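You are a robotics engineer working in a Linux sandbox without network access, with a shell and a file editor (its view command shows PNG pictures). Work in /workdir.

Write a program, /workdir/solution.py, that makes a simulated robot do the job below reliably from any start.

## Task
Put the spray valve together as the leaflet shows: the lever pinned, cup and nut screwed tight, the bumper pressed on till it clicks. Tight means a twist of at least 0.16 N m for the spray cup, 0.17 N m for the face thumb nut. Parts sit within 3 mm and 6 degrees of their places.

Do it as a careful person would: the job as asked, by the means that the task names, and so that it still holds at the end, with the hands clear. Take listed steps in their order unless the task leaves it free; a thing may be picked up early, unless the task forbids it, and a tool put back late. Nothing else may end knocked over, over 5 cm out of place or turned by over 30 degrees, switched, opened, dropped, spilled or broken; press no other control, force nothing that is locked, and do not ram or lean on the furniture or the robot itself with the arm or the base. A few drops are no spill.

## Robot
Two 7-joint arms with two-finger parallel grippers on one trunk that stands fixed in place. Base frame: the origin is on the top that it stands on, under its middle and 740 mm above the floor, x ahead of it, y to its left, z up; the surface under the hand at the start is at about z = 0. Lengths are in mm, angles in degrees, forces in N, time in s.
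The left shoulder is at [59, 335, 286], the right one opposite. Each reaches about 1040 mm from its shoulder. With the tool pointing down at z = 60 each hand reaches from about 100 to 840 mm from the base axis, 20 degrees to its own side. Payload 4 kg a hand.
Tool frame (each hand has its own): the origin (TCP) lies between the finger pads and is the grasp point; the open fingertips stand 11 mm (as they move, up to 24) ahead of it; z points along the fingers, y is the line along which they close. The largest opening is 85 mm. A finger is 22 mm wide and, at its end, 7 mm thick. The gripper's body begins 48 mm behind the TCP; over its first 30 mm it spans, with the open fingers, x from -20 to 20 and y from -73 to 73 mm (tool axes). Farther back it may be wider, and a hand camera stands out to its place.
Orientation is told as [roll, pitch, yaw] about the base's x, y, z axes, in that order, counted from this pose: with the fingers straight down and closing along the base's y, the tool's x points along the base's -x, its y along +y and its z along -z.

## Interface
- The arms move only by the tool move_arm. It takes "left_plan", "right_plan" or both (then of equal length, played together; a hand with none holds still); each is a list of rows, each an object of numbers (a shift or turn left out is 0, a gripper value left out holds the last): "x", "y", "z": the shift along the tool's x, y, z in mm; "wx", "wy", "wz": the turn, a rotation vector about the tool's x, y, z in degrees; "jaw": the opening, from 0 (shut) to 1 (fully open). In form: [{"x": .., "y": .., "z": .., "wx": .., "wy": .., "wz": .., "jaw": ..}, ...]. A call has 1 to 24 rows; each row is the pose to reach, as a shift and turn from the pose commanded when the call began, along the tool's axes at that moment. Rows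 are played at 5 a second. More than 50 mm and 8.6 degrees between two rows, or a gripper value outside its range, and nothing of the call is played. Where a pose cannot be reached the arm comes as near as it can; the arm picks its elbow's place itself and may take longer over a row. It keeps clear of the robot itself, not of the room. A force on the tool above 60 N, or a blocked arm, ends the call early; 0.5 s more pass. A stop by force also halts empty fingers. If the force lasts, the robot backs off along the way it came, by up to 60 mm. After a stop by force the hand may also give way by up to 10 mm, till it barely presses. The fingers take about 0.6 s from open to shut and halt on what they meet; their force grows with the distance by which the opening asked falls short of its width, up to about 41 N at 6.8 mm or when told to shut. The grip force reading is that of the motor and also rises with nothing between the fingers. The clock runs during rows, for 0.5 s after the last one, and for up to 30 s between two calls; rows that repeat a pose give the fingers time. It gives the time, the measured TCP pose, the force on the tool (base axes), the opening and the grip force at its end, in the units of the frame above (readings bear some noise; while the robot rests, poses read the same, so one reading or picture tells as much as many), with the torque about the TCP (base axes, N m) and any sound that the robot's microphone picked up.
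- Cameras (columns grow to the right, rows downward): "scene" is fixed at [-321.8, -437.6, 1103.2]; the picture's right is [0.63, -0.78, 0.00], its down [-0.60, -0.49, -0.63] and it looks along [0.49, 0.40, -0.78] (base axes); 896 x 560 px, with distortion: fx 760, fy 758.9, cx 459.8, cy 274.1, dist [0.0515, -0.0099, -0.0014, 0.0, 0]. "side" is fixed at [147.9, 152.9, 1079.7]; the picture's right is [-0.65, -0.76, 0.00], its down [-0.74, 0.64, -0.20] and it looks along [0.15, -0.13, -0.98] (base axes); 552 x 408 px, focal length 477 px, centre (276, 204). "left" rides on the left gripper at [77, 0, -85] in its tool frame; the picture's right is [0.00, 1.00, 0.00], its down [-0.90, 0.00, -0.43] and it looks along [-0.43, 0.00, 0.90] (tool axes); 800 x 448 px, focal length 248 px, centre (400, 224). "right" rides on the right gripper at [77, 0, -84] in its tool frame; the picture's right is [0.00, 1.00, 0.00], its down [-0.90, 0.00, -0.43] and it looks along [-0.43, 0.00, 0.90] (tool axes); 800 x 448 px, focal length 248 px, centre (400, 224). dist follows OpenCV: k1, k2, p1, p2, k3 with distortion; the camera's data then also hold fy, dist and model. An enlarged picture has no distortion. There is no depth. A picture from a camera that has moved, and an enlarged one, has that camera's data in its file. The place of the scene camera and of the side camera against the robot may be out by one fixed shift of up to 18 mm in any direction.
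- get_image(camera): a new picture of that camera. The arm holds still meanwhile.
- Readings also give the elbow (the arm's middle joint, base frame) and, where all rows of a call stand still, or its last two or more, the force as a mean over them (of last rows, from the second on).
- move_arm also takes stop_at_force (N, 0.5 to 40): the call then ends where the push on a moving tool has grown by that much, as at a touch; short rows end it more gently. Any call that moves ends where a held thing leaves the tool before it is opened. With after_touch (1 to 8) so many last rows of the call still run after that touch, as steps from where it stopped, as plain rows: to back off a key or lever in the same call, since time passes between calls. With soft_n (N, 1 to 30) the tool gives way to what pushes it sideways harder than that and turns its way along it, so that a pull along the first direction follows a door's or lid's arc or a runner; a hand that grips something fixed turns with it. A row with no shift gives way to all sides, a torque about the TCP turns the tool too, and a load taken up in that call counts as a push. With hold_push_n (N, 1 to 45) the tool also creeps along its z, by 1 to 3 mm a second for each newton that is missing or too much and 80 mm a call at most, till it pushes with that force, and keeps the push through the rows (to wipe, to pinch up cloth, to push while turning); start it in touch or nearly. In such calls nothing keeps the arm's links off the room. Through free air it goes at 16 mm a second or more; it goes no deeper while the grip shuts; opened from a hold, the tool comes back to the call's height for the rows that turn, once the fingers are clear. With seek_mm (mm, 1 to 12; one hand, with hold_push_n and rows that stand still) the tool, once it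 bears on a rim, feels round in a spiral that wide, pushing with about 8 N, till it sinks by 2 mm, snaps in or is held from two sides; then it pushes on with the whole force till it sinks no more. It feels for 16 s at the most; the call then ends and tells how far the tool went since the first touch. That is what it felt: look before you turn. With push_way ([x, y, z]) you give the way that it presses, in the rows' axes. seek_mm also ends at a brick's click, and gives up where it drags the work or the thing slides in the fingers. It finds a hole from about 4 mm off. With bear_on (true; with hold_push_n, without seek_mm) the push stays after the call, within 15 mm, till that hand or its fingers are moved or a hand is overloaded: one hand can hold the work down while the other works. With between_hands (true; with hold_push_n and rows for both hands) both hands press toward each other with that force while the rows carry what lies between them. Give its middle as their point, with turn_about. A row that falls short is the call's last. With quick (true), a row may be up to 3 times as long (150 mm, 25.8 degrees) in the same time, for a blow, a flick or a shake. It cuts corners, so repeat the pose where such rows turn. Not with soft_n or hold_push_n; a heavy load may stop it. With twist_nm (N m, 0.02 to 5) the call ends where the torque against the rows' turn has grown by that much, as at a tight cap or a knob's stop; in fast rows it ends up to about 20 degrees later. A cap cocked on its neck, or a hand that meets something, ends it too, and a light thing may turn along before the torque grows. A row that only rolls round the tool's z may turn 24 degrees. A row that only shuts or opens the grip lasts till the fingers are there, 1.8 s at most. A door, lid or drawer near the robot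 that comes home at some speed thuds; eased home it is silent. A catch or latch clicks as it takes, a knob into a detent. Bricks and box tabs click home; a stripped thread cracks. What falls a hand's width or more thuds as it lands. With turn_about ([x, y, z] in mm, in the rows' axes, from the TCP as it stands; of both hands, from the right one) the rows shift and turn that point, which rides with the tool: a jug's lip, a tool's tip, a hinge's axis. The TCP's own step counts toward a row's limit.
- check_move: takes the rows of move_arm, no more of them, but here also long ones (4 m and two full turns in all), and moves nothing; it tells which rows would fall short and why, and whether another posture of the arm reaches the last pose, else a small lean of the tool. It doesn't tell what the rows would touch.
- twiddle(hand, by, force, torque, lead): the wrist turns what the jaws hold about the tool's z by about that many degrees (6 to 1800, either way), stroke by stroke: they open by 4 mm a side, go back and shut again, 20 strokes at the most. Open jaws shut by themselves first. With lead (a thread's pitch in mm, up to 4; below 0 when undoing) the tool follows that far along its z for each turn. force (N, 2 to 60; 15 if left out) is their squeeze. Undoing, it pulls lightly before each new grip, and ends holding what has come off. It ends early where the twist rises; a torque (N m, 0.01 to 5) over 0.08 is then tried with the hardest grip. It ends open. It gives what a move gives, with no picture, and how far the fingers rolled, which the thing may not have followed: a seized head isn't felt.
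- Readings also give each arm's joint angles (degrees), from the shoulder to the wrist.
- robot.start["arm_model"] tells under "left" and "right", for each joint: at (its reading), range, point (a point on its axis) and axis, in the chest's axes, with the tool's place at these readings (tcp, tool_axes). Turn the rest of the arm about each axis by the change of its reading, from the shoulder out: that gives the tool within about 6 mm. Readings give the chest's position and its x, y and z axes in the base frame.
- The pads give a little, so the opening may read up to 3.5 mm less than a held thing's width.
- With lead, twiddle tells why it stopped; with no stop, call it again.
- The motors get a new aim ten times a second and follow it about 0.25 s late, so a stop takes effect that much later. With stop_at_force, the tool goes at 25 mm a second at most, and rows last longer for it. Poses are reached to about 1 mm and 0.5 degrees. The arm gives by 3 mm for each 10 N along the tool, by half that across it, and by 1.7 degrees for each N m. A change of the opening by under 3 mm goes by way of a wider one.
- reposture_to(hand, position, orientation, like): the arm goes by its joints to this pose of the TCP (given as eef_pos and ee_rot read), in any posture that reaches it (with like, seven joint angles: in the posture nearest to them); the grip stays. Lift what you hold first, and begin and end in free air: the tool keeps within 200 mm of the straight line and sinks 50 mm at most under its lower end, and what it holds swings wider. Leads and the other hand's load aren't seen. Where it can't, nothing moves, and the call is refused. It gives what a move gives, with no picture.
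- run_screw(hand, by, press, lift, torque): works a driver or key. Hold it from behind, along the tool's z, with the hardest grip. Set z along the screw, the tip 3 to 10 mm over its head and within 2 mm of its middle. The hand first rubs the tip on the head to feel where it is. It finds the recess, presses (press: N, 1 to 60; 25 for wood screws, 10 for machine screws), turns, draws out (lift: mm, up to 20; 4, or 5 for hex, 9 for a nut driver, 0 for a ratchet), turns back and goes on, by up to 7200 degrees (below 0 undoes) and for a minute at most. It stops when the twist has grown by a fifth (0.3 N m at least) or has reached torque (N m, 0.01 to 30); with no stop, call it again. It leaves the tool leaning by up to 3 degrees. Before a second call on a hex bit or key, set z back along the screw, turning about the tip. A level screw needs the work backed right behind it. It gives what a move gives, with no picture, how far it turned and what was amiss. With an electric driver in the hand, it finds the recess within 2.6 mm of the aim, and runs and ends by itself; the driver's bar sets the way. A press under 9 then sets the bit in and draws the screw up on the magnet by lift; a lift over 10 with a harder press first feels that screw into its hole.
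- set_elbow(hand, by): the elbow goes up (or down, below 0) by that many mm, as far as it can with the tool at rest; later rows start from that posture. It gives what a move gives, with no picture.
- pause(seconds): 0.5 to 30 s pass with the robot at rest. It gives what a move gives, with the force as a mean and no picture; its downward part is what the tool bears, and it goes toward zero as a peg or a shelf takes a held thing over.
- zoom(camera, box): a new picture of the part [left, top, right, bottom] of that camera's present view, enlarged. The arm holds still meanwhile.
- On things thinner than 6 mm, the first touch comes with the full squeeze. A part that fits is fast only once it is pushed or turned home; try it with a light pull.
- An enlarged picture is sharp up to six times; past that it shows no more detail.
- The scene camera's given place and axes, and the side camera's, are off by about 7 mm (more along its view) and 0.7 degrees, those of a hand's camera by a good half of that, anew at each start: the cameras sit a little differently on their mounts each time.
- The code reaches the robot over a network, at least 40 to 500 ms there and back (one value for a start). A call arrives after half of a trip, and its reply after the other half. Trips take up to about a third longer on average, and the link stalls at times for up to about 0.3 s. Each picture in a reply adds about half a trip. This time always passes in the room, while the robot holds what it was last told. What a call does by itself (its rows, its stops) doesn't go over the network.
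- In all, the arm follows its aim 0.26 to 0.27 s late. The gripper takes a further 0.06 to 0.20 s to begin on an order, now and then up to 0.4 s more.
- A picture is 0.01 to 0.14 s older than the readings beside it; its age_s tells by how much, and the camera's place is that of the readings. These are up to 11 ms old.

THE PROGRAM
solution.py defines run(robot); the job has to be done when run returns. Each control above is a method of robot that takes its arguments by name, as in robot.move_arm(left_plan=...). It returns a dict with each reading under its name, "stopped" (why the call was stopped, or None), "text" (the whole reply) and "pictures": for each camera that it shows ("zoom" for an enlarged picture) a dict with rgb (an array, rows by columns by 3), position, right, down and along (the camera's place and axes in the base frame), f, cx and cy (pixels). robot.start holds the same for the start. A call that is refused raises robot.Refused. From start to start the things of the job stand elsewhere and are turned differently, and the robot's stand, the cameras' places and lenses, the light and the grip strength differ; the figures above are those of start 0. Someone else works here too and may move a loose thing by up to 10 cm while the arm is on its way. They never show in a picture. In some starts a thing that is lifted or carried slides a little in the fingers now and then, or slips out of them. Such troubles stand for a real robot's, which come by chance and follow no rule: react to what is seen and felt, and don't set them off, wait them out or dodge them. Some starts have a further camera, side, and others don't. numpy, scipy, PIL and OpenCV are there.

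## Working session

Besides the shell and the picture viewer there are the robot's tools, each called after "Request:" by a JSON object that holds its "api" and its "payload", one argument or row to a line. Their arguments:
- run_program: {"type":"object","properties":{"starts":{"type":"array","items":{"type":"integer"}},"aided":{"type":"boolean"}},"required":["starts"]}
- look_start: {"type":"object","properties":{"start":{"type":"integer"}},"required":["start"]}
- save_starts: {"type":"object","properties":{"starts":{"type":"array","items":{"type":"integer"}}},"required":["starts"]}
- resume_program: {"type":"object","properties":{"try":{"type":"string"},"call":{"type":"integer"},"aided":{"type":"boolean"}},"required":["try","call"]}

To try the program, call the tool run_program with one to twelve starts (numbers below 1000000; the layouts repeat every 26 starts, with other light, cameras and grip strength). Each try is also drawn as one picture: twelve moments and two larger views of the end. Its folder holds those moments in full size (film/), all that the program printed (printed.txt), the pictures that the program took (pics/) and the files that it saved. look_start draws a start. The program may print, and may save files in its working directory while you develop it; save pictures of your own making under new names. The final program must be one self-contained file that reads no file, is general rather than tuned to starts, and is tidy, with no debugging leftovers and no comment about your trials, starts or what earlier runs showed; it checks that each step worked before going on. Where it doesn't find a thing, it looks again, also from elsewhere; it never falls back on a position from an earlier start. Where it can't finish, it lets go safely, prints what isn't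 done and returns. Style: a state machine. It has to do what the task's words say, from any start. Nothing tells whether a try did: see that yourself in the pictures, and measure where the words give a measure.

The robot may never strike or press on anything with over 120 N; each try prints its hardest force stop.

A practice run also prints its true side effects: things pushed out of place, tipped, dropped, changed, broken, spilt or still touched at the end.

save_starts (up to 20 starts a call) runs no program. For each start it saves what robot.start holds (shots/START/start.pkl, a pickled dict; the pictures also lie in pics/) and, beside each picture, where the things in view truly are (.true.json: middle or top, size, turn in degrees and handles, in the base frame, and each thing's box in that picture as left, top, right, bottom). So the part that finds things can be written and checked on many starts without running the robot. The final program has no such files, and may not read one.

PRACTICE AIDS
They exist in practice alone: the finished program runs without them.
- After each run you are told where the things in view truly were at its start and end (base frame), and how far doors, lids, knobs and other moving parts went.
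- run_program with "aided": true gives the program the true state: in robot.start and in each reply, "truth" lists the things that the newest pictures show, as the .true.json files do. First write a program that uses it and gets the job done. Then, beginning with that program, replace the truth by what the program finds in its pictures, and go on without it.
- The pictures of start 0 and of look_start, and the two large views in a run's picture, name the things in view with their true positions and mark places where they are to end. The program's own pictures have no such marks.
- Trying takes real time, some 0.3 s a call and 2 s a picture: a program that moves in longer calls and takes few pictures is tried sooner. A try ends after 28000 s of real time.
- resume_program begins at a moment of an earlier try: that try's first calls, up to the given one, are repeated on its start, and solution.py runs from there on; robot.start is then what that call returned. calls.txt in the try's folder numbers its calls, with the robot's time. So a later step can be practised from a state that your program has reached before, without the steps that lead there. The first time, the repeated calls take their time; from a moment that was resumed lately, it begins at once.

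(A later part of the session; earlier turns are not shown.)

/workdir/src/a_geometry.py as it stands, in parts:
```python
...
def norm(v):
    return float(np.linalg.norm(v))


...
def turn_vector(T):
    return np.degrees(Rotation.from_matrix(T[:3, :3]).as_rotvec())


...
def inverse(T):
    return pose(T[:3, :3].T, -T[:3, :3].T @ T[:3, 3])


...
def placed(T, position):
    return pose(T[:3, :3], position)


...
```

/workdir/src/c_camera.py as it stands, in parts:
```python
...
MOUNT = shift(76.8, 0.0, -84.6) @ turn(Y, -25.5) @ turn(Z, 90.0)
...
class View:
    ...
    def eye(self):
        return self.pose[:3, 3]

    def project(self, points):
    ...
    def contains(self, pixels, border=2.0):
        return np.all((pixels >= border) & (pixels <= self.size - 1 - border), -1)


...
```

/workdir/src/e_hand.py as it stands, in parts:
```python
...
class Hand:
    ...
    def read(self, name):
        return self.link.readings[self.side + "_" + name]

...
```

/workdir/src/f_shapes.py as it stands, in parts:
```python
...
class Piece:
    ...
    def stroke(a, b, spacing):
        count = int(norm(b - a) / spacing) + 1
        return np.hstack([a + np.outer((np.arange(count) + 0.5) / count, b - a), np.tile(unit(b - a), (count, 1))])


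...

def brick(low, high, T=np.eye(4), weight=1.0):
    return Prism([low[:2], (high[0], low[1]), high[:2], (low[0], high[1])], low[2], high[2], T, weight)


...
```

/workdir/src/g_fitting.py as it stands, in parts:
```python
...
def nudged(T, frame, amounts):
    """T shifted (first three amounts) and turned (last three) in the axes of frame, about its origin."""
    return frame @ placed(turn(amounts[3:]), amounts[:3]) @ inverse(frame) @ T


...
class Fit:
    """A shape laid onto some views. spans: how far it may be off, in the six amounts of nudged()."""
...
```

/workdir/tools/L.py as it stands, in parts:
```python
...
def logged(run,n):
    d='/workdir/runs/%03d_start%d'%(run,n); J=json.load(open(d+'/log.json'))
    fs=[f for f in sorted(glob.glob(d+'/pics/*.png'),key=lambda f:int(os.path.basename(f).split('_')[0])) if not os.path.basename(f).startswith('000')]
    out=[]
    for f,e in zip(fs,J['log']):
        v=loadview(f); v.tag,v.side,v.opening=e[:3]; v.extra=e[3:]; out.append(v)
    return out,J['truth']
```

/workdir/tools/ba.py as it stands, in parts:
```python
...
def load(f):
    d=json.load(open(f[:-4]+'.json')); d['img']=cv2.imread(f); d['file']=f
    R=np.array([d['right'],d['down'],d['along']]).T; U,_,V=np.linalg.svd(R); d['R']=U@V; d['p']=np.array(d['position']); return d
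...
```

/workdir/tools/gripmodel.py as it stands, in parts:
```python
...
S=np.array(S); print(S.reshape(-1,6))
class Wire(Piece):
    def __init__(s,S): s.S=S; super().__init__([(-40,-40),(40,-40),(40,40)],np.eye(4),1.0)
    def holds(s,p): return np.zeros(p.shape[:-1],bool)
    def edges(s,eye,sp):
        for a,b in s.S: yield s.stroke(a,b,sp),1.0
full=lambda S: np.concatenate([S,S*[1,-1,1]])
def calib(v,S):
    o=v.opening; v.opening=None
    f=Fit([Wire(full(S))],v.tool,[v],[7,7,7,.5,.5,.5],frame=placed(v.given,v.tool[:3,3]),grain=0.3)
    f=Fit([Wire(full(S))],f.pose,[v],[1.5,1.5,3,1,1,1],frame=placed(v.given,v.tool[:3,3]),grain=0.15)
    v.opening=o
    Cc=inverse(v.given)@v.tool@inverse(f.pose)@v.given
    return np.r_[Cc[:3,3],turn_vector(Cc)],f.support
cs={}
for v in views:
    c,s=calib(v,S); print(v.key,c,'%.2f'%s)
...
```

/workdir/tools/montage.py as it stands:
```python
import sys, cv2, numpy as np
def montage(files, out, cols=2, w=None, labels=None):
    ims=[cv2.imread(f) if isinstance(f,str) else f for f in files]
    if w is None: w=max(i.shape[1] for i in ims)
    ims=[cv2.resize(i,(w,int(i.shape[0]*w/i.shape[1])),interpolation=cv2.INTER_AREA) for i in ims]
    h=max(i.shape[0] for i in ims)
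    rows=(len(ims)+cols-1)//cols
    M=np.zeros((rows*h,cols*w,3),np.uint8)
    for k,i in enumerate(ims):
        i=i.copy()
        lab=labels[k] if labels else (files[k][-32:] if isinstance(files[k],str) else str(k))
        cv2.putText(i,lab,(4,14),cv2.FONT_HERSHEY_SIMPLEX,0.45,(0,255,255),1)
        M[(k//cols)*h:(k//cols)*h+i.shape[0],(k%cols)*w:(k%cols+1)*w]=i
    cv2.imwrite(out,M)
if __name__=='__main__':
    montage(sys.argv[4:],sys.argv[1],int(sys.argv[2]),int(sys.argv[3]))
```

View /workdir/tmp/m.png

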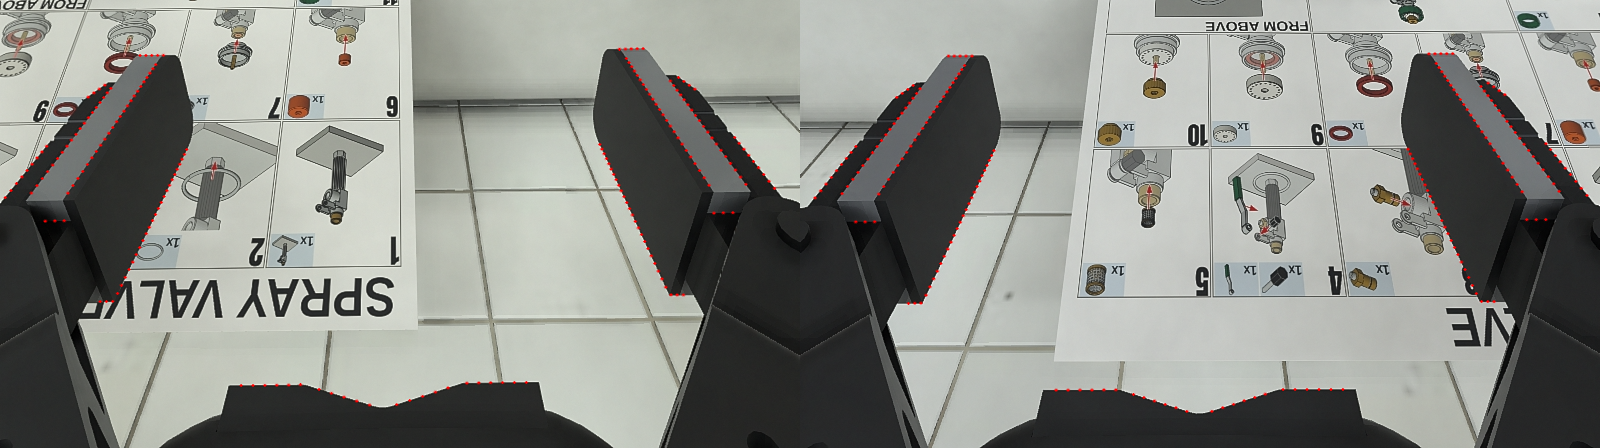

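```bash
cd /workdir; python - <<'E'
s=open('src/f_shapes.py').read()
s=s.replace('''def brick(low,''','''class Wire(Piece):
    """Bare edges, each given by its two ends."""

    def __init__(self, ends):
        self.ends = np.array(ends, float).reshape(-1, 2, 3)
        super().__init__(self.ends.reshape(-1, 3)[:, :2], np.eye(4), 1.0)

    def holds(self, p):
        return np.zeros(p.shape[:-1], bool)

    def edges(self, eye, spacing):
        return ((self.stroke(a, b, spacing), 1.0) for a, b in self.ends)


def brick(low,''')
open('src/f_shapes.py','w').write(s)
s=open('src/g_fitting.py').read()
s+='''
GRIPPER_EDGES = np.array([
    [11.0, -49.2, -1.7, 11.0, -49.21, -25.62], [10.83, -44.19, 5.36, 10.85, -44.22, -25.6],
    [9.23, -50.43, 10.12, 9.45, -44.44, 9.76], [-11.0, -42.65, 6.01, -11.0, -42.65, -25.57],
    [-11.97, -45.77, -25.56, -12.07, -42.95, -25.45], [9.89, -14.81, -48.14, 9.91, -7.7, -48.14],
    [9.88, -7.02, -48.37, 9.96, -0.67, -50.12], [6.8, -56.2, -11.12, 6.64, -56.34, -22.52],
    [6.84, -48.5, -26.16, 6.61, -44.7, -25.97], [6.73, -54.3, 4.66, 6.41, -56.4, 0.46]])


def mount_error(view):
    """How a hand's camera sits on its mount, from a view of its own open gripper; with the fit's support."""
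    gripper = [Wire([GRIPPER_EDGES, GRIPPER_EDGES * [1, -1, 1, 1, -1, 1]])]
    tool = view.given @ inverse(MOUNT)
    frame = placed(view.given, tool[:3, 3])
    rough = max((Fit(gripper, nudged(tool, frame, np.array([0, 0, depth, 0, 0, 0.0])), [view], [6, 10, 3, 0.3, 0.3, 0.3],
                     frame, grain=0.5) for depth in range(-15, 16, 5)), key=lambda fit: fit.support)
    fine = Fit(gripper, rough.pose, [view], [1.5, 1.5, 3, 1, 1, 1], frame, grain=0.15)
    return inverse(view.given) @ tool @ inverse(fine.pose) @ view.given, fine.support
'''
open('src/g_fitting.py','w').write(s)
E
cat > tmp/c.py <<'E'
exec(open('tools/L.py').read())
corr={}
for n in range(12):
    vs,_=logged(36,n)
    for v in vs:
        if v.tag=='finger' and v.opening>80:
            v.opening=None; t=_time.time()
            C,s=mount_error(v); print(n,v.side,np.r_[C[:3,3],turn_vector(C)],'%.2f %.1fs'%(s,_time.time()-t))
            corr[(n,v.side)]=C
pickle.dump(corr,open('tmp/corr36.pkl','wb'))
E
python tmp/c.py
cat > tmp/s.py <<'E'
exec(open('tools/L.py').read())
corr=pickle.load(open('tmp/corr36.pkl','rb'))
def ortho(n,level=10,res=0.6):
    vs,tr=logged(36,n)
    xs=np.arange(680,-60,-res); ys=np.arange(680,-680,-res)
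    P=np.stack([*np.meshgrid(xs,ys,indexing='ij'),np.full((len(xs),len(ys)),level)],-1)
    out=np.zeros(P.shape,np.uint8); best=np.full(P.shape[:2],1e9)
    for v in vs:
        if v.tag not in('tile','wide'): continue
        v.pose=v.given@corr[(n,v.side)]
        px=v.project(P); ok=v.contains(px,0)
        d=np.linalg.norm(P-v.eye,axis=-1)+(1000 if v.tag=='wide' else 0)
        m=ok&(d<best); best[m]=d[m]
        im=cv2.remap(v.rgb,px.astype(np.float32),None,cv2.INTER_LINEAR); out[m]=im[m]
    return out[...,::-1]
cv2.imwrite('tmp/m.png',ortho(int(sys.argv[1]),res=0.8))
E
python tmp/s.py 0
```

```text
0 left [-0.34  1.57  1.98 -0.03 -0.3   0.03] 0.93 1.6s
0 right [ 2.57 -5.09 -1.92  0.08  0.03  0.17] 0.94 1.4s
0 left [-0.37  1.54  1.99 -0.06 -0.31  0.01] 0.94 1.4s
0 right [ 2.58 -5.15 -1.88  0.04  0.01  0.15] 0.91 1.8s
1 left [-2.35 -0.17  3.97  0.44  0.34 -0.03] 0.94 1.7s
1 right [-2.95 -1.32 -5.67  0.28 -0.21  0.1 ] 0.94 1.7s
1 left [-2.36 -0.14  3.96  0.46  0.33 -0.04] 0.93 1.7s
1 right [-2.94 -1.55 -5.73  0.17 -0.21  0.1 ] 0.92 1.7s
2 left [ 2.43  2.91  8.32 -0.1  -0.23  0.8 ] 0.94 1.5s
2 right [ 0.47  2.71  8.47  0.08 -0.22  0.29] 0.92 1.4s
2 left [ 2.46  2.62  8.22 -0.25 -0.24  0.82] 0.93 1.5s
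2 right [ 0.49  2.7   8.46  0.08 -0.22  0.3 ] 0.93 1.8s
3 left [ 2.94  1.42  1.76 -0.    0.21  0.15] 0.95 1.8s
3 right [ 1.58 -0.56  1.48  0.08 -0.49  0.24] 0.92 1.8s
3 left [2.93 1.46 1.75 0.03 0.21 0.16] 0.96 1.5s
3 right [ 1.56 -0.43  1.53  0.14 -0.49  0.23] 0.90 1.5s
4 left [-0.68 -1.06 -2.89  0.23  0.06  0.42] 0.92 1.6s
4 right [-1.74 -0.58 -0.02  0.05 -0.13 -0.06] 0.96 1.4s
4 left [-0.62 -0.97 -2.92  0.3   0.04  0.46] 0.93 1.5s
4 right [-1.81 -1.22 -0.22 -0.25 -0.13 -0.11] 0.89 1.5s
5 left [-1.01  4.83  2.89 -0.4  -0.19 -0.12] 0.89 1.9s
5 right [ 0.25  4.53 -0.56 -0.35  0.15 -0.36] 0.93 1.8s
5 left [-1.05  4.21  2.64 -0.71 -0.19 -0.14] 0.89 1.8s
5 right [ 0.17  3.99 -0.78 -0.61  0.18 -0.39] 0.89 1.5s
6 left [0.01 2.2  4.16 0.39 0.22 0.27] 0.95 1.5s
6 right [ 0.33  3.84  2.52 -0.29  0.12  0.06] 0.89 1.8s
6 left [0.02 2.25 4.17 0.42 0.21 0.27] 0.94 1.7s
6 right [ 0.34  3.67  2.45 -0.36  0.1   0.04] 0.89 1.8s
7 left [-1.37  0.56  0.47  0.15 -0.12 -0.07] 0.94 1.9s
7 right [-1.04  0.67 -9.46 -0.37  0.25 -0.19] 0.92 1.5s
7 left [-1.39  0.58  0.47  0.16 -0.12 -0.08] 0.95 2.1s
7 right [-1.02  0.74 -9.34 -0.35  0.23 -0.2 ] 0.93 2.0s
8 left [ 1.85 -4.13 -7.08  0.06 -0.26 -0.18] 0.96 1.8s
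8 right [-0.77 -0.89  5.43  0.24  0.23  0.14] 0.89 1.8s
8 left [ 1.8  -5.   -7.32 -0.33 -0.26 -0.21] 0.91 1.6s
8 right [-0.76 -0.67  5.47  0.36  0.23  0.13] 0.87 1.8s
9 left [-0.26 -3.93 -7.18 -0.16  0.25  0.45] 0.88 1.8s
9 right [ 0.38 -3.25 -1.02 -0.08  0.11 -0.04] 0.93 2.3s
9 left [-0.16 -4.53 -7.37 -0.42  0.21  0.47] 0.89 1.9s
9 right [ 0.45 -3.08 -0.96 -0.01  0.1  -0.01] 0.95 1.6s
10 left [ 1.4  -0.4   2.67  0.    0.05 -0.04] 0.94 1.4s
10 right [-2.41 -3.68  3.26 -0.47  0.25  0.07] 0.96 1.6s
10 left [ 1.43 -1.29  2.47 -0.45  0.04 -0.05] 0.88 1.6s
10 right [-2.44 -3.49  3.31 -0.38  0.27  0.07] 0.94 1.8s
11 left [-2.14 -2.22 -8.4   0.22 -0.15 -0.2 ] 0.95 1.7s
11 right [-0.12  0.2   1.13  0.04  0.24 -0.02] 0.89 1.9s
11 left [-2.22 -2.29 -8.39  0.19 -0.13 -0.22] 0.96 1.6s
11 right [-0.09 -0.05  1.05 -0.09  0.21 -0.05] 0.91 1.9s
```

View /workdir/tmp/m.png

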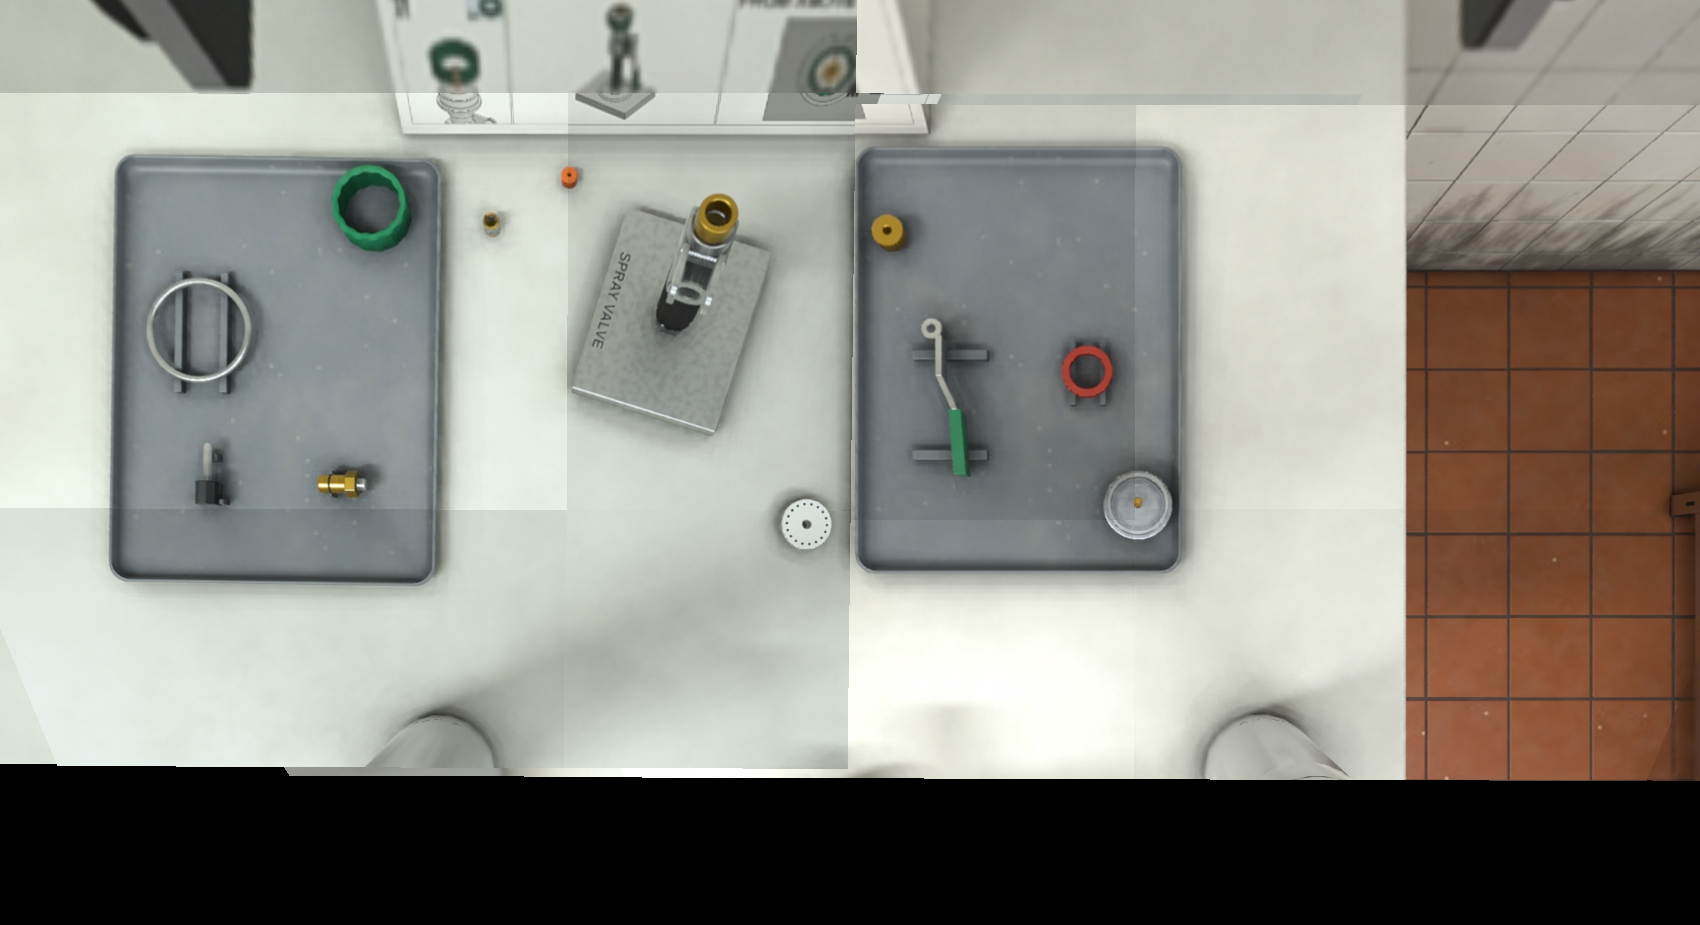

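```bash
cd /workdir; cat > tmp/s2.py <<'E'
src=open('tmp/s.py').read()
exec(src[:src.index("cv2.imwrite")])
ims=[ortho(int(n),res=1.35)[:480] for n in sys.argv[1:]]
cv2.imwrite('tmp/m.png',np.vstack([np.hstack(ims[i:i+2]) for i in range(0,len(ims),2)]))
E
python tmp/s2.py 2 5 6 8 10 11
```

```text
(no output)
```

View /workdir/tmp/m.png

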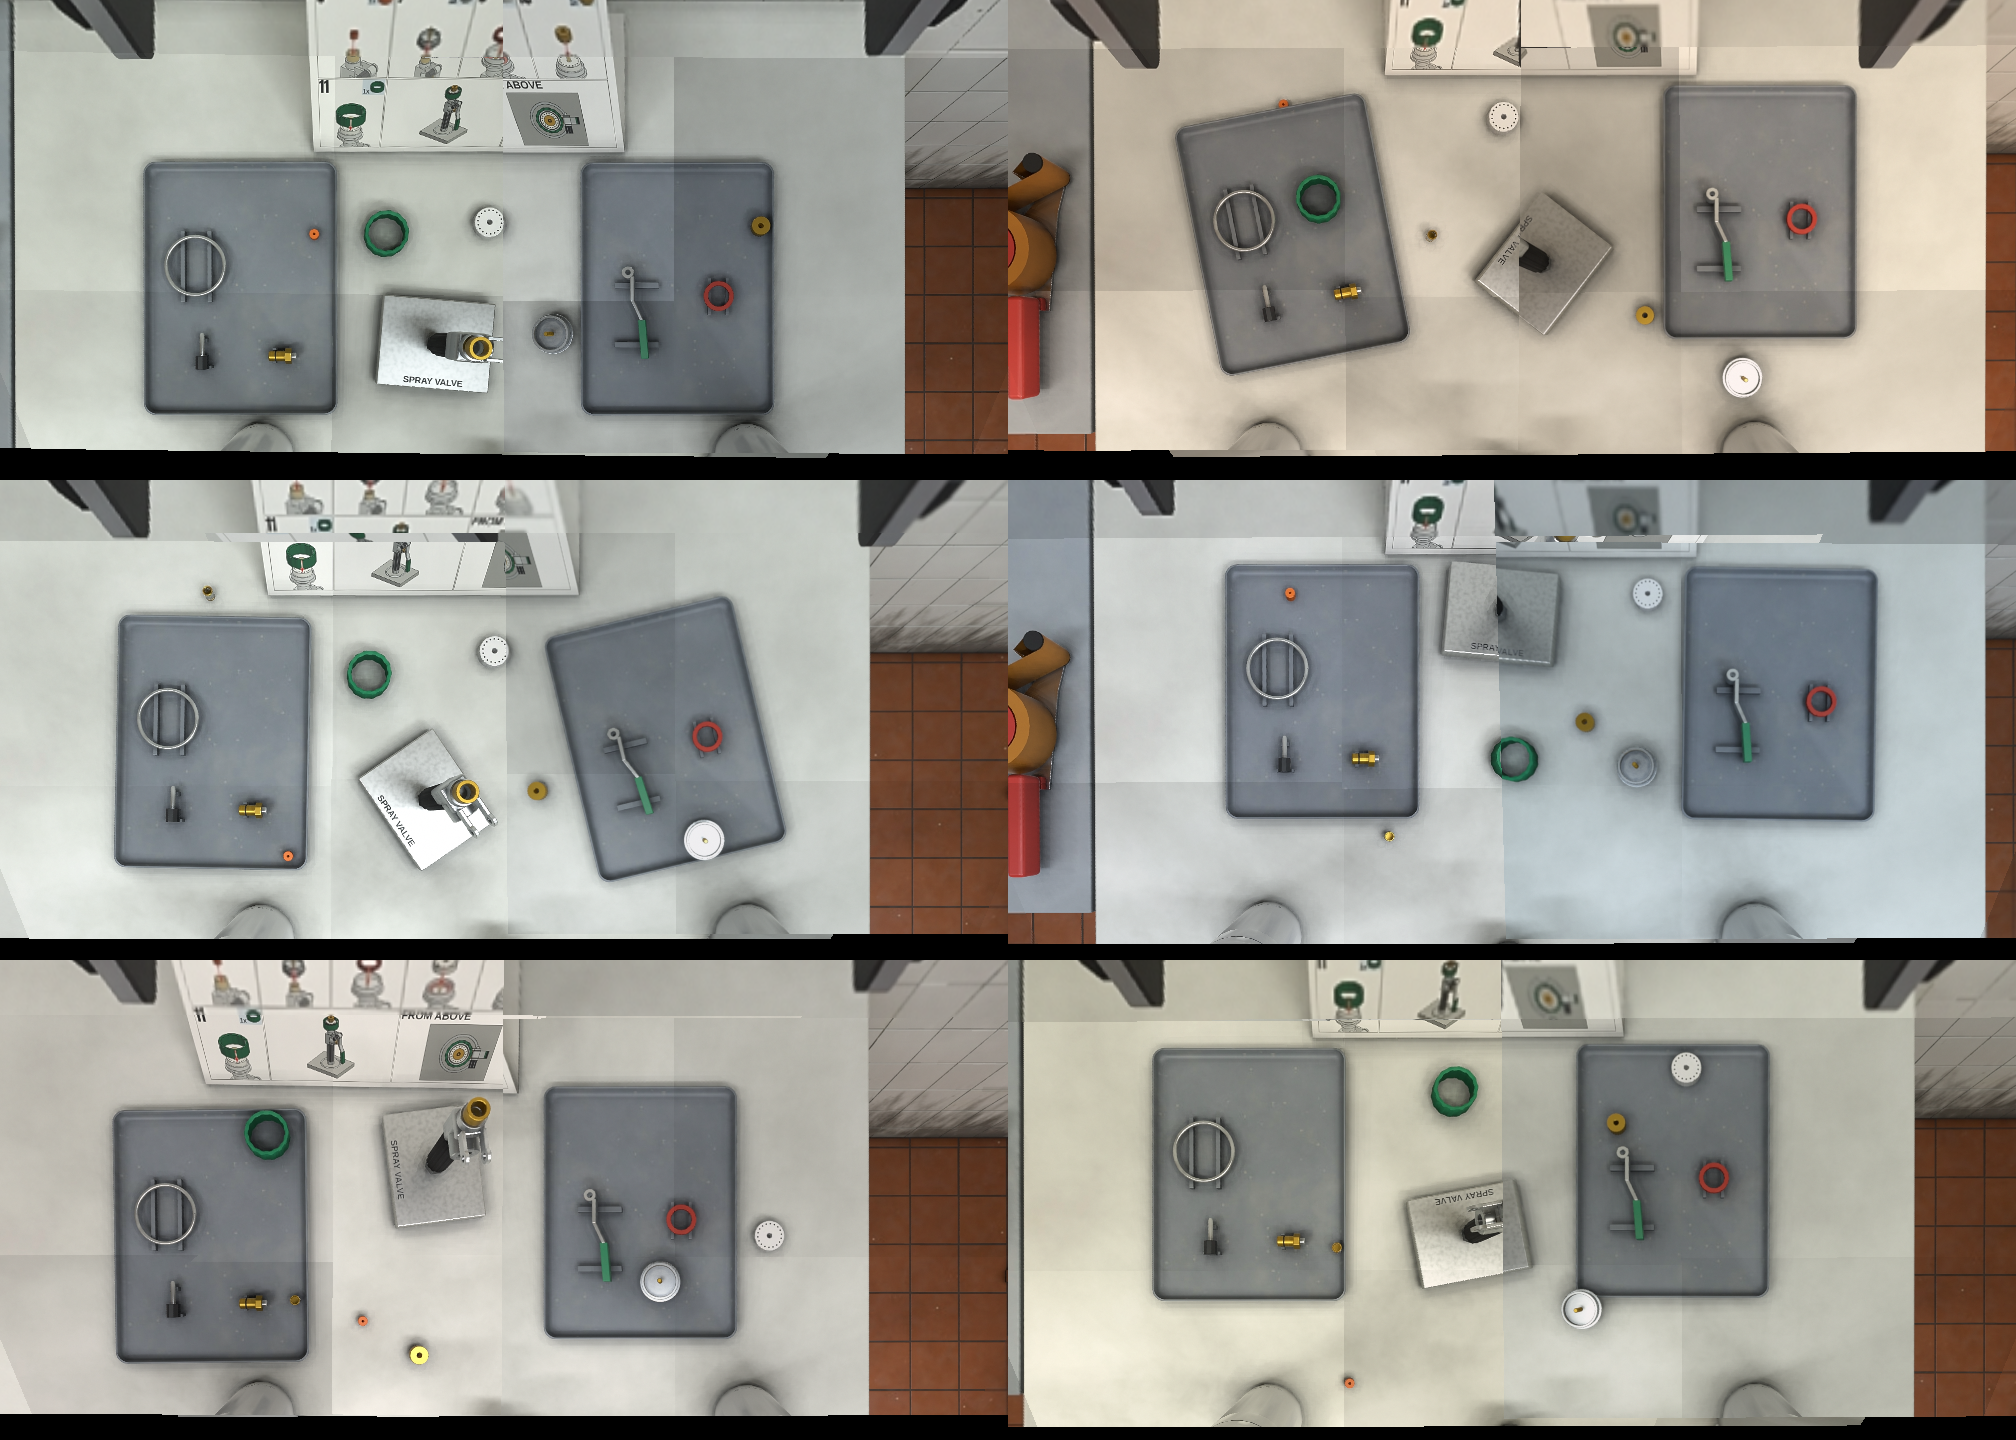

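```bash
cd /workdir; grep -ln "Lathe(" exp/* tmp/*.py tools/*.py; ls tmp | head -80 | tr '\n' ' '; ls runs | tr '\n' ' '; cat exp/e2.py exp/e3.py
```

```text
c.py corr36.pkl e.py grip0.pkl grip1.pkl m.png m2.png s.py s2.py t.py 001_start0 003_start0 004_start0 005_start0 006_start0 007_start0 008_start0 008_start1 009_start0 010_start0 011_start0 012_start0 013_start0 014_start0 015_start0 016_start0 017_start0 018_start0 019_start0 020_start0 021_start0 022_start0 023_start0 024_start0 025_start0 026_start0 027_start0 028_start0 029_start0 030_start0 031_start0 032_start0 033_start0 034_start0 035_start0 036_start0 036_start1 036_start10 036_start11 036_start2 036_start3 036_start4 036_start5 036_start6 036_start7 036_start8 036_start9 
def run(robot):
    link, L, R = setup(robot)
    tell(link, "body")
    furnish(L.room)
    B2 = shift(329.5, 126.3)
    c = truth("ring")
    P = down([0, 0, 0], 180, 45, 0)
    Q = placed(P, [0, 39.0, -9.5] - carry(P, [-11, 0, 24.3]))
    ring = shift(c[0], c[1], 14.5) @ turn(Z, 90)
    P = ring @ Q
    L.travel(raised(P, 40), 13)
    L.line(raised(P, 12), 15)
    L.line(raised(P, -3), 3, stop_at_force=3)
    L.slide([0, 0, 0.7])
    L.look(c, 50)
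    L.set_fingers(0, 1)
    held = inverse(L.pose) @ ring
    furnish(L.room, ["ring"])
    L.load = carry(held, [42 * heading(a) for a in range(0, 360, 20)])
    L.slide([0, 0, 30], 10)
    L.look(carry(L.pose @ held, [0, 0, 0]), 50)
    def at(z, dx, dy, g, phi, chi):
        return B2 @ shift(dx, dy, z) @ turn(Z, g - 90) @ turn(X, -phi) @ turn(Y, chi) @ inverse(held)
    W = [[195,14.5,0,105,0,0],[160,14.5,0,105,0,0],[146,13.5,1,107,2,2],[134,5,6,114,8,2],[107,6,4,113,19,2],[90,5,7,119,15,5],[80,-3,8,145,8,7],[42,-4,4,145,6,10],[32,0,0,145,3,10]]
    L.travel(at(*W[0]))
    R.travel(aimed(carry(B2, [-100, -190, 260]), carry(B2, [0, 0, 100]), -Z), 85)
    R.look(carry(B2, [0, 0, 190]), 70)
    L.look(carry(B2, [14, 0, 190]), 50)
    tell(link, "ring")
    path = []
    for a, b in zip(W, W[1:]):
        path += blend(at(*a), at(*b), 10, 5)
    L.play(path, stop_at_force=6)
    R.look(carry(B2, [0, 0, 50]), 70)
    L.slide([0, 0, -14], 3, stop_at_force=3)
    R.look(carry(B2, [0, 0, 40]), 70)
    tell(link, "ring")
    L.slide([0, 0, 1])
    L.set_fingers(12, 3)
    L.look(carry(B2, [0, 0, 18]), 50)
    L.line(L.goal @ shift(z=-25), 8)
    R.look(carry(B2, [0, 0, 30]), 70)
    tell(link, "ring", "body")
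    L.line(L.goal @ shift(y=40, z=-80))

def run(robot):
    link, L, R = setup(robot)
    tell(link, "body")
    furnish(L.room)
    B2 = shift(329.5, 126.3)
    c = truth("cartridge")
    R.watch([carry(B2, [30, -170, 200])], carry(B2, [30, 0, 131]))
    C = shift(*c) @ turn(Z, 89)
    P = down([0, 0, 0], 0, 35, 180)
    Q = placed(P, [-12, 0, -6] - carry(P, [0, 0, tip_reach(21)]))
    P = C @ Q
    L.travel(P @ shift(z=-45), 34)
    L.look(c, 25)
    L.line(P, 15, stop_at_force=5)
    L.look(c, 25)
    L.set_fingers(0, 1)
    held = inverse(L.pose) @ C
    furnish(L.room, ["cartridge"])
    L.slide([0, 0, 30], 10)
    L.look(carry(L.pose @ held, [0, 0, 0]), 25)
    at = lambda gap: B2 @ shift(25 + gap + 18, 0, 131) @ turn(Z, 180) @ inverse(held)
    L.travel(at(22))
    L.settle(at(3), X)
    R.look(carry(B2, [35, 0, 135]), 35)
    L.look(carry(B2, [35, 0, 135]), 35)
    tell(link, "cartridge")
    L.slide([-8, 0, 0], 2, stop_at_force=8)
    R.look(carry(B2, [35, 0, 135]), 35)
    L.slide([-5, 0, 0], 2, stop_at_force=8)
    L.slide([-5, 0, 0], 2, stop_at_force=8)
    R.look(carry(B2, [35, 0, 135]), 35)
    tell(link, "cartridge", "body")
    L.set_fingers(30, 2)
    L.slide([30, 0, 0], 10)
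    R.look(carry(B2, [35, 0, 135]), 35)
    tell(link, "cartridge", "body")
    L.set_fingers(0, 1)
    P = down([0, 0, 0], 180, 35, 0)
    push = lambda x: B2 @ placed(P, [x, 0, 131] - carry(P, [11, 0, tip_reach(0)]))
    L.line(push(52), 10)
    L.line(push(36), 2, stop_at_force=8)
    R.look(carry(B2, [35, 0, 135]), 35)
    tell(link, "cartridge", "body")
    L.slide([25, 0, 0], 10)
    R.look(carry(B2, [35, 0, 135]), 35)
    tell(link, "cartridge", "body")
```

```bash
cd /workdir; cat tmp/sh*.py 2>/dev/null | head -80; cat exp/e4.py; cat exp/e9.py exp/e10.py | head -120
```

```text
def run(robot):
    link, L, R = setup(robot)
    tell(link, "body", "lever", "pin")
    furnish(L.room)
    B2 = shift(329.5, 126.3)
    # pin
    c = truth("pin")
    C = shift(*c) @ turn(Z, TRUTH["pin"]["yaw"] + 90)
    Q = placed(down([0, 0, 0], 0), [-8, 0, -6 + tip_reach(16)])
    P = C @ Q
    L.travel(P @ shift(z=-45), 28)
    L.look(c, 35)
    L.line(P, 15, stop_at_force=5)
    L.look(c, 35)
    L.set_fingers(0, 1)
    pin = inverse(L.pose) @ C
    furnish(L.room, ["pin"])
    L.slide([0, 0, 30], 10)
    L.look(carry(L.pose @ pin, [0, 0, 0]), 35)
    # lever
    c = truth("lever")
    C = shift(*c) @ turn(Z, TRUTH["lever"]["yaw"] + 90)
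    P = C @ placed(down([0, 0, 0], 4.6), [-37.5, -10.9, -6.5 + tip_reach(9)])
    R.travel(P @ shift(z=-45), 24)
    R.look(c, 65)
    R.line(P, 15, stop_at_force=5)
    R.look(c, 65)
    R.set_fingers(0, 1)
    lever = inverse(R.pose) @ C @ shift(52.5, 9.3)
    furnish(L.room, ["pin", "lever"])
    R.slide([0, 0, 30], 10)
    R.look(carry(R.pose @ lever, [0, 0, 0]), 20)
    R.load = carry(lever, spaced([(10, 0, 0), (-40, -6, 0), (-115, -22, 0)], 8))
    R0 = pose(np.stack([Z, -X, -Y], 1), 0)
    hold = lambda gap, alpha=60: B2 @ shift(37 + gap, 0, 157) @ turn(Y, -alpha) @ R0 @ inverse(lever)
    R.travel(hold(40))
    at = lambda gap: B2 @ shift(37, -12.5 - gap - 24, 157) @ turn(Z, 90) @ inverse(pin)
    L.travel(raised(at(6), 40))
    L.line(at(6), 15)
    R.settle(hold(18), X)
    H = carry(B2, [37, 0, 157])
    L.look(H, 30)
    R.look(H, 25)
    tell(link, "lever", "pin", "body")

def best_down(H, position, opening, without, bearings=range(0, 360, 15)):
    c = [(H.cost(down(position, b), opening, without, 1.0), b) for b in bearings]
    return min(x for x in c if x[0] is not None)[1]

def run(robot):
    link, L, R = setup(robot)
    H = np.array([369.0, 126.2, 158.0])
    B2 = shift(330.7, 126.3)
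    L.set_fingers(24)
    L.slide([0, -30, 0], 10)
    L.look(H, 25)
    L.set_fingers(0)
    L.slide([0, 18, 0], 2, stop_at_force=5)
    L.look(H, 25)
    tell(link, "pin", "lever", "body")
    L.slide([0, -8, 0], 8)
    L.slide([0, 0, 90])
    R.set_fingers(15)
    hinge = shift(*H)
    start = R.pose
    path = [hinge @ turn(Y, 52 * s) @ inverse(hinge) @ start @ shift(z=16) @ turn(Y, -25 * min(1, 1.5 * s)) @ shift(z=-16) for s in np.linspace(0, 1, 14)[1:]]
    print([p[:3, 2] for p in path[-1:]])
    R.play(path)
    L.look(H, 60)
    R.set_fingers(24)
    R.line(R.goal @ shift(z=-60), 20)
    R.look(carry(B2, [45, 0, 110]), 60)
    tell(link, "pin", "lever", "body", "cartridge")
    furnish(L.room)
    R.watch([carry(B2, [-20, -140, 230])], carry(B2, [0, 0, 180]))
    for name, height, grip, depth in (("strainer", 14, 5.5, 7), ("restrictor", 10, 5, 4)):
        c = truth(name)
        z = height - grip + tip_reach(13)
        b = best_down(L, [c[0], c[1], z], 26, [name])
        P = down([c[0], c[1], z], b)
        L.travel(raised(P, 45), 26)
        v = L.look(c, 20)
        F = Fit([tube(0, 6.5, 0, height)], shift(c[0], c[1]), [v], [2, 2, 0, 0, 0, 0]); print("FIT", F.support, F.pose[:3, 3])
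        P = placed(P, [*F.pose[:2, 3], z])
        L.line(P, 15, stop_at_force=5)
        L.look(c, 20)
        L.set_fingers(0)
        held = inverse(L.pose) @ F.pose
        held[1, 3] = 0
        furnish(L.room, [name])
        L.slide([0, 0, 30], 10)
        L.look(carry(L.pose @ held, [0, 0, 5]), 20)
        b = best_down(L, carry(B2, [0, 0, 230]), 13, [])
        at = lambda h: placed(down([0, 0, 0], b), carry(B2, [0, 0, 179.6 + h]) - carry(down([0, 0, 0], b), held[:3, 3]))
        L.travel(at(25))
        L.settle(at(3))
        L.look(carry(B2, [0, 0, 182]), 20); R.look(carry(B2, [0, 0, 182]), 20)
        L.slide([0, 0, -3 - depth], 1.5, stop_at_force=4)
        R.look(carry(B2, [0, 0, 182]), 20)
        L.set_fingers(22)
        L.slide([0, 0, 30], 15)
        L.look(carry(B2, [0, 0, 178]), 20); R.look(carry(B2, [0, 0, 182]), 20)
        tell(link, name)

def run(robot):
    link, L, R = setup(robot)
    B2 = shift(330.4, 126.3)
    tell(link, "body")
    furnish(L.room)
    top = carry(B2, [0, 0, 190])
    c = truth("cup")
    z = 4 + 8 + tip_reach(54)
    R.travel(down([480, -480, 330], 0), 85)
    b = best_down(L, [c[0], c[1], z], 74, ["cup"])
    P = down([c[0], c[1], z], b)
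    L.travel(raised(P, 65), 74)
    v = L.look(c, 40)
    L.line(P, 15, stop_at_force=5)
    L.look(c, 40)
    L.set_fingers(0)
    held = inverse(L.pose) @ shift(c[0], c[1], 4)
    held[1, 3] = 0
    furnish(L.room, ["cup"])
    L.slide([0, 0, 30], 10)
    L.look(carry(L.pose @ held, [0, 0, 25]), 40)
    L.load = carry(held, tube_skin(27, 0, 31, 15))
    b = best_down(L, carry(B2, [0, 0, 260]), 47, [], [0, 30, -30, 60])
    at = lambda h: placed(down([0, 0, 0], b), carry(B2, [0, 0, 179.6 + h]) - carry(down([0, 0, 0], b), held[:3, 3]))
    L.travel(at(25))
    R.watch([carry(B2, [0, -150, 205]), carry(B2, [-60, -140, 205])], top)
    L.line(at(4), 10)
    L.look(top + 15 * Z, 40); R.look(top + 10 * Z, 35)
    L.slide([0, 0, -16], 1.5, stop_at_force=5)
    R.look(top + 10 * Z, 35)
    tell(link, "cup")
    for k in range(2):
        r = L.work("twiddle", by=360, lead=1.5, torque=0.22)
        print(r["text"])
        R.look(top + 10 * Z, 35)
        tell(link, "cup", "body")
```

```bash
cd /workdir; for r in 004 005 014 016 017; do echo $r $(ls runs/${r}_start0/pics | grep -E "zoom.png" | cut -c1-3 | tr '\n' ' '); done; python tools/montage.py tmp/m.png 4 500 $(ls runs/004_start0/pics/*_zoom.png | head -28)
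```

```text
004 004 005 009 010 013 014 019 020 023 024 029 030 033 034 039 040 043 044 048 049 053 054
005 003 005 010 013 017 020 024 027 032 038 040 045 047 052 054 059 062 066 069 073 076
014 032 035 045 046 051 053 057 059
016 081 083 087 098 099 102 105 109 114 117
017 129 131 134 139 141 144
```

View /workdir/tmp/m.png

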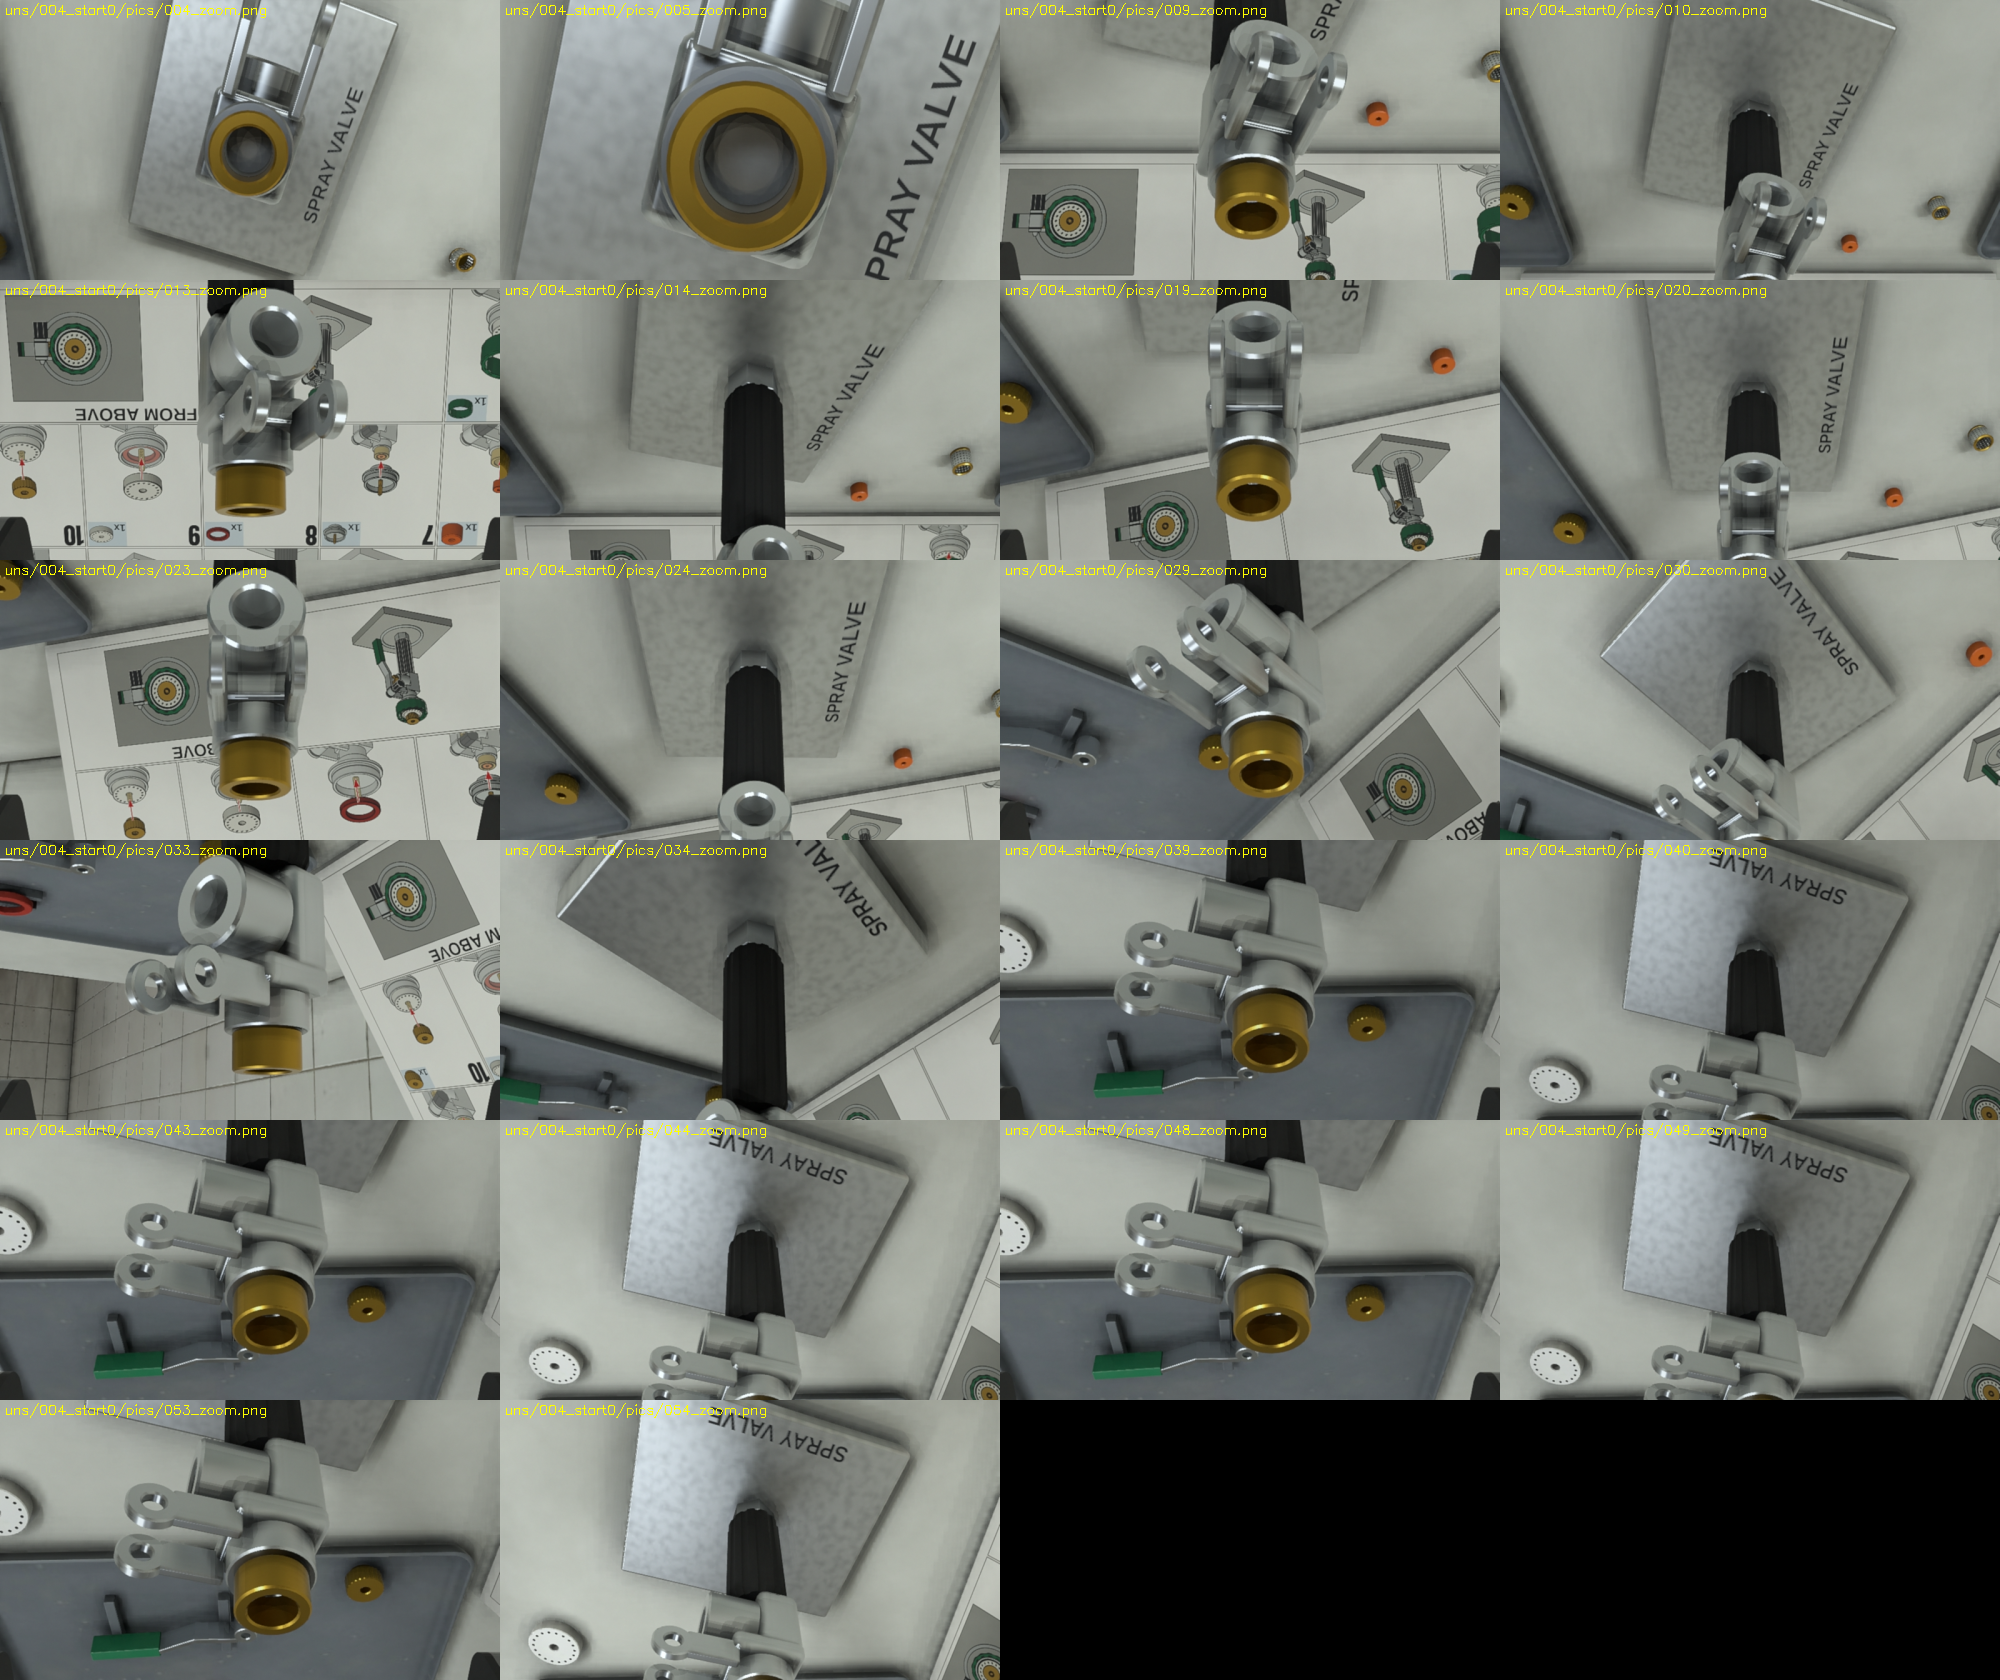

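```bash
cd /workdir; cat tmp/t.py | head -30; grep -E "zoom" runs/004_start0/calls.txt | cut -c1-60 | head -30;  python tools/montage.py tmp/m.png 4 500 $(ls runs/005_start0/pics/*_zoom.png | head -28)
```

```text
exec(open('/workdir/tools/L.py').read())
link,L,R=fake()
for b in (0,90):
    T=down([274,-230,48],b)
    for sw in (-15,0,15,30,45,60):
        q=R.linkage.solve(T,sw); print(b,sw,q,R.linkage.margin(q), R.room_along([T],[q],hand_skin(70),R.room.solids(['cup'])))
4 3.5 s zoom
5 3.6 s zoom
8 5.7 s zoom
9 5.8 s zoom
12 8.3 s zoom
13 8.4 s zoom
17 12.6 s zoom
18 12.6 s zoom
21 15.2 s zoom
22 15.3 s zoom
26 18.8 s zoom
27 18.9 s zoom
30 20.4 s zoom
31 20.5 s zoom
35 23.9 s zoom
36 24.0 s zoom
39 24.9 s zoom
40 25.0 s zoom
44 26.8 s zoom
45 26.9 s zoom
48 27.8 s zoom
49 27.9 s zoom
```

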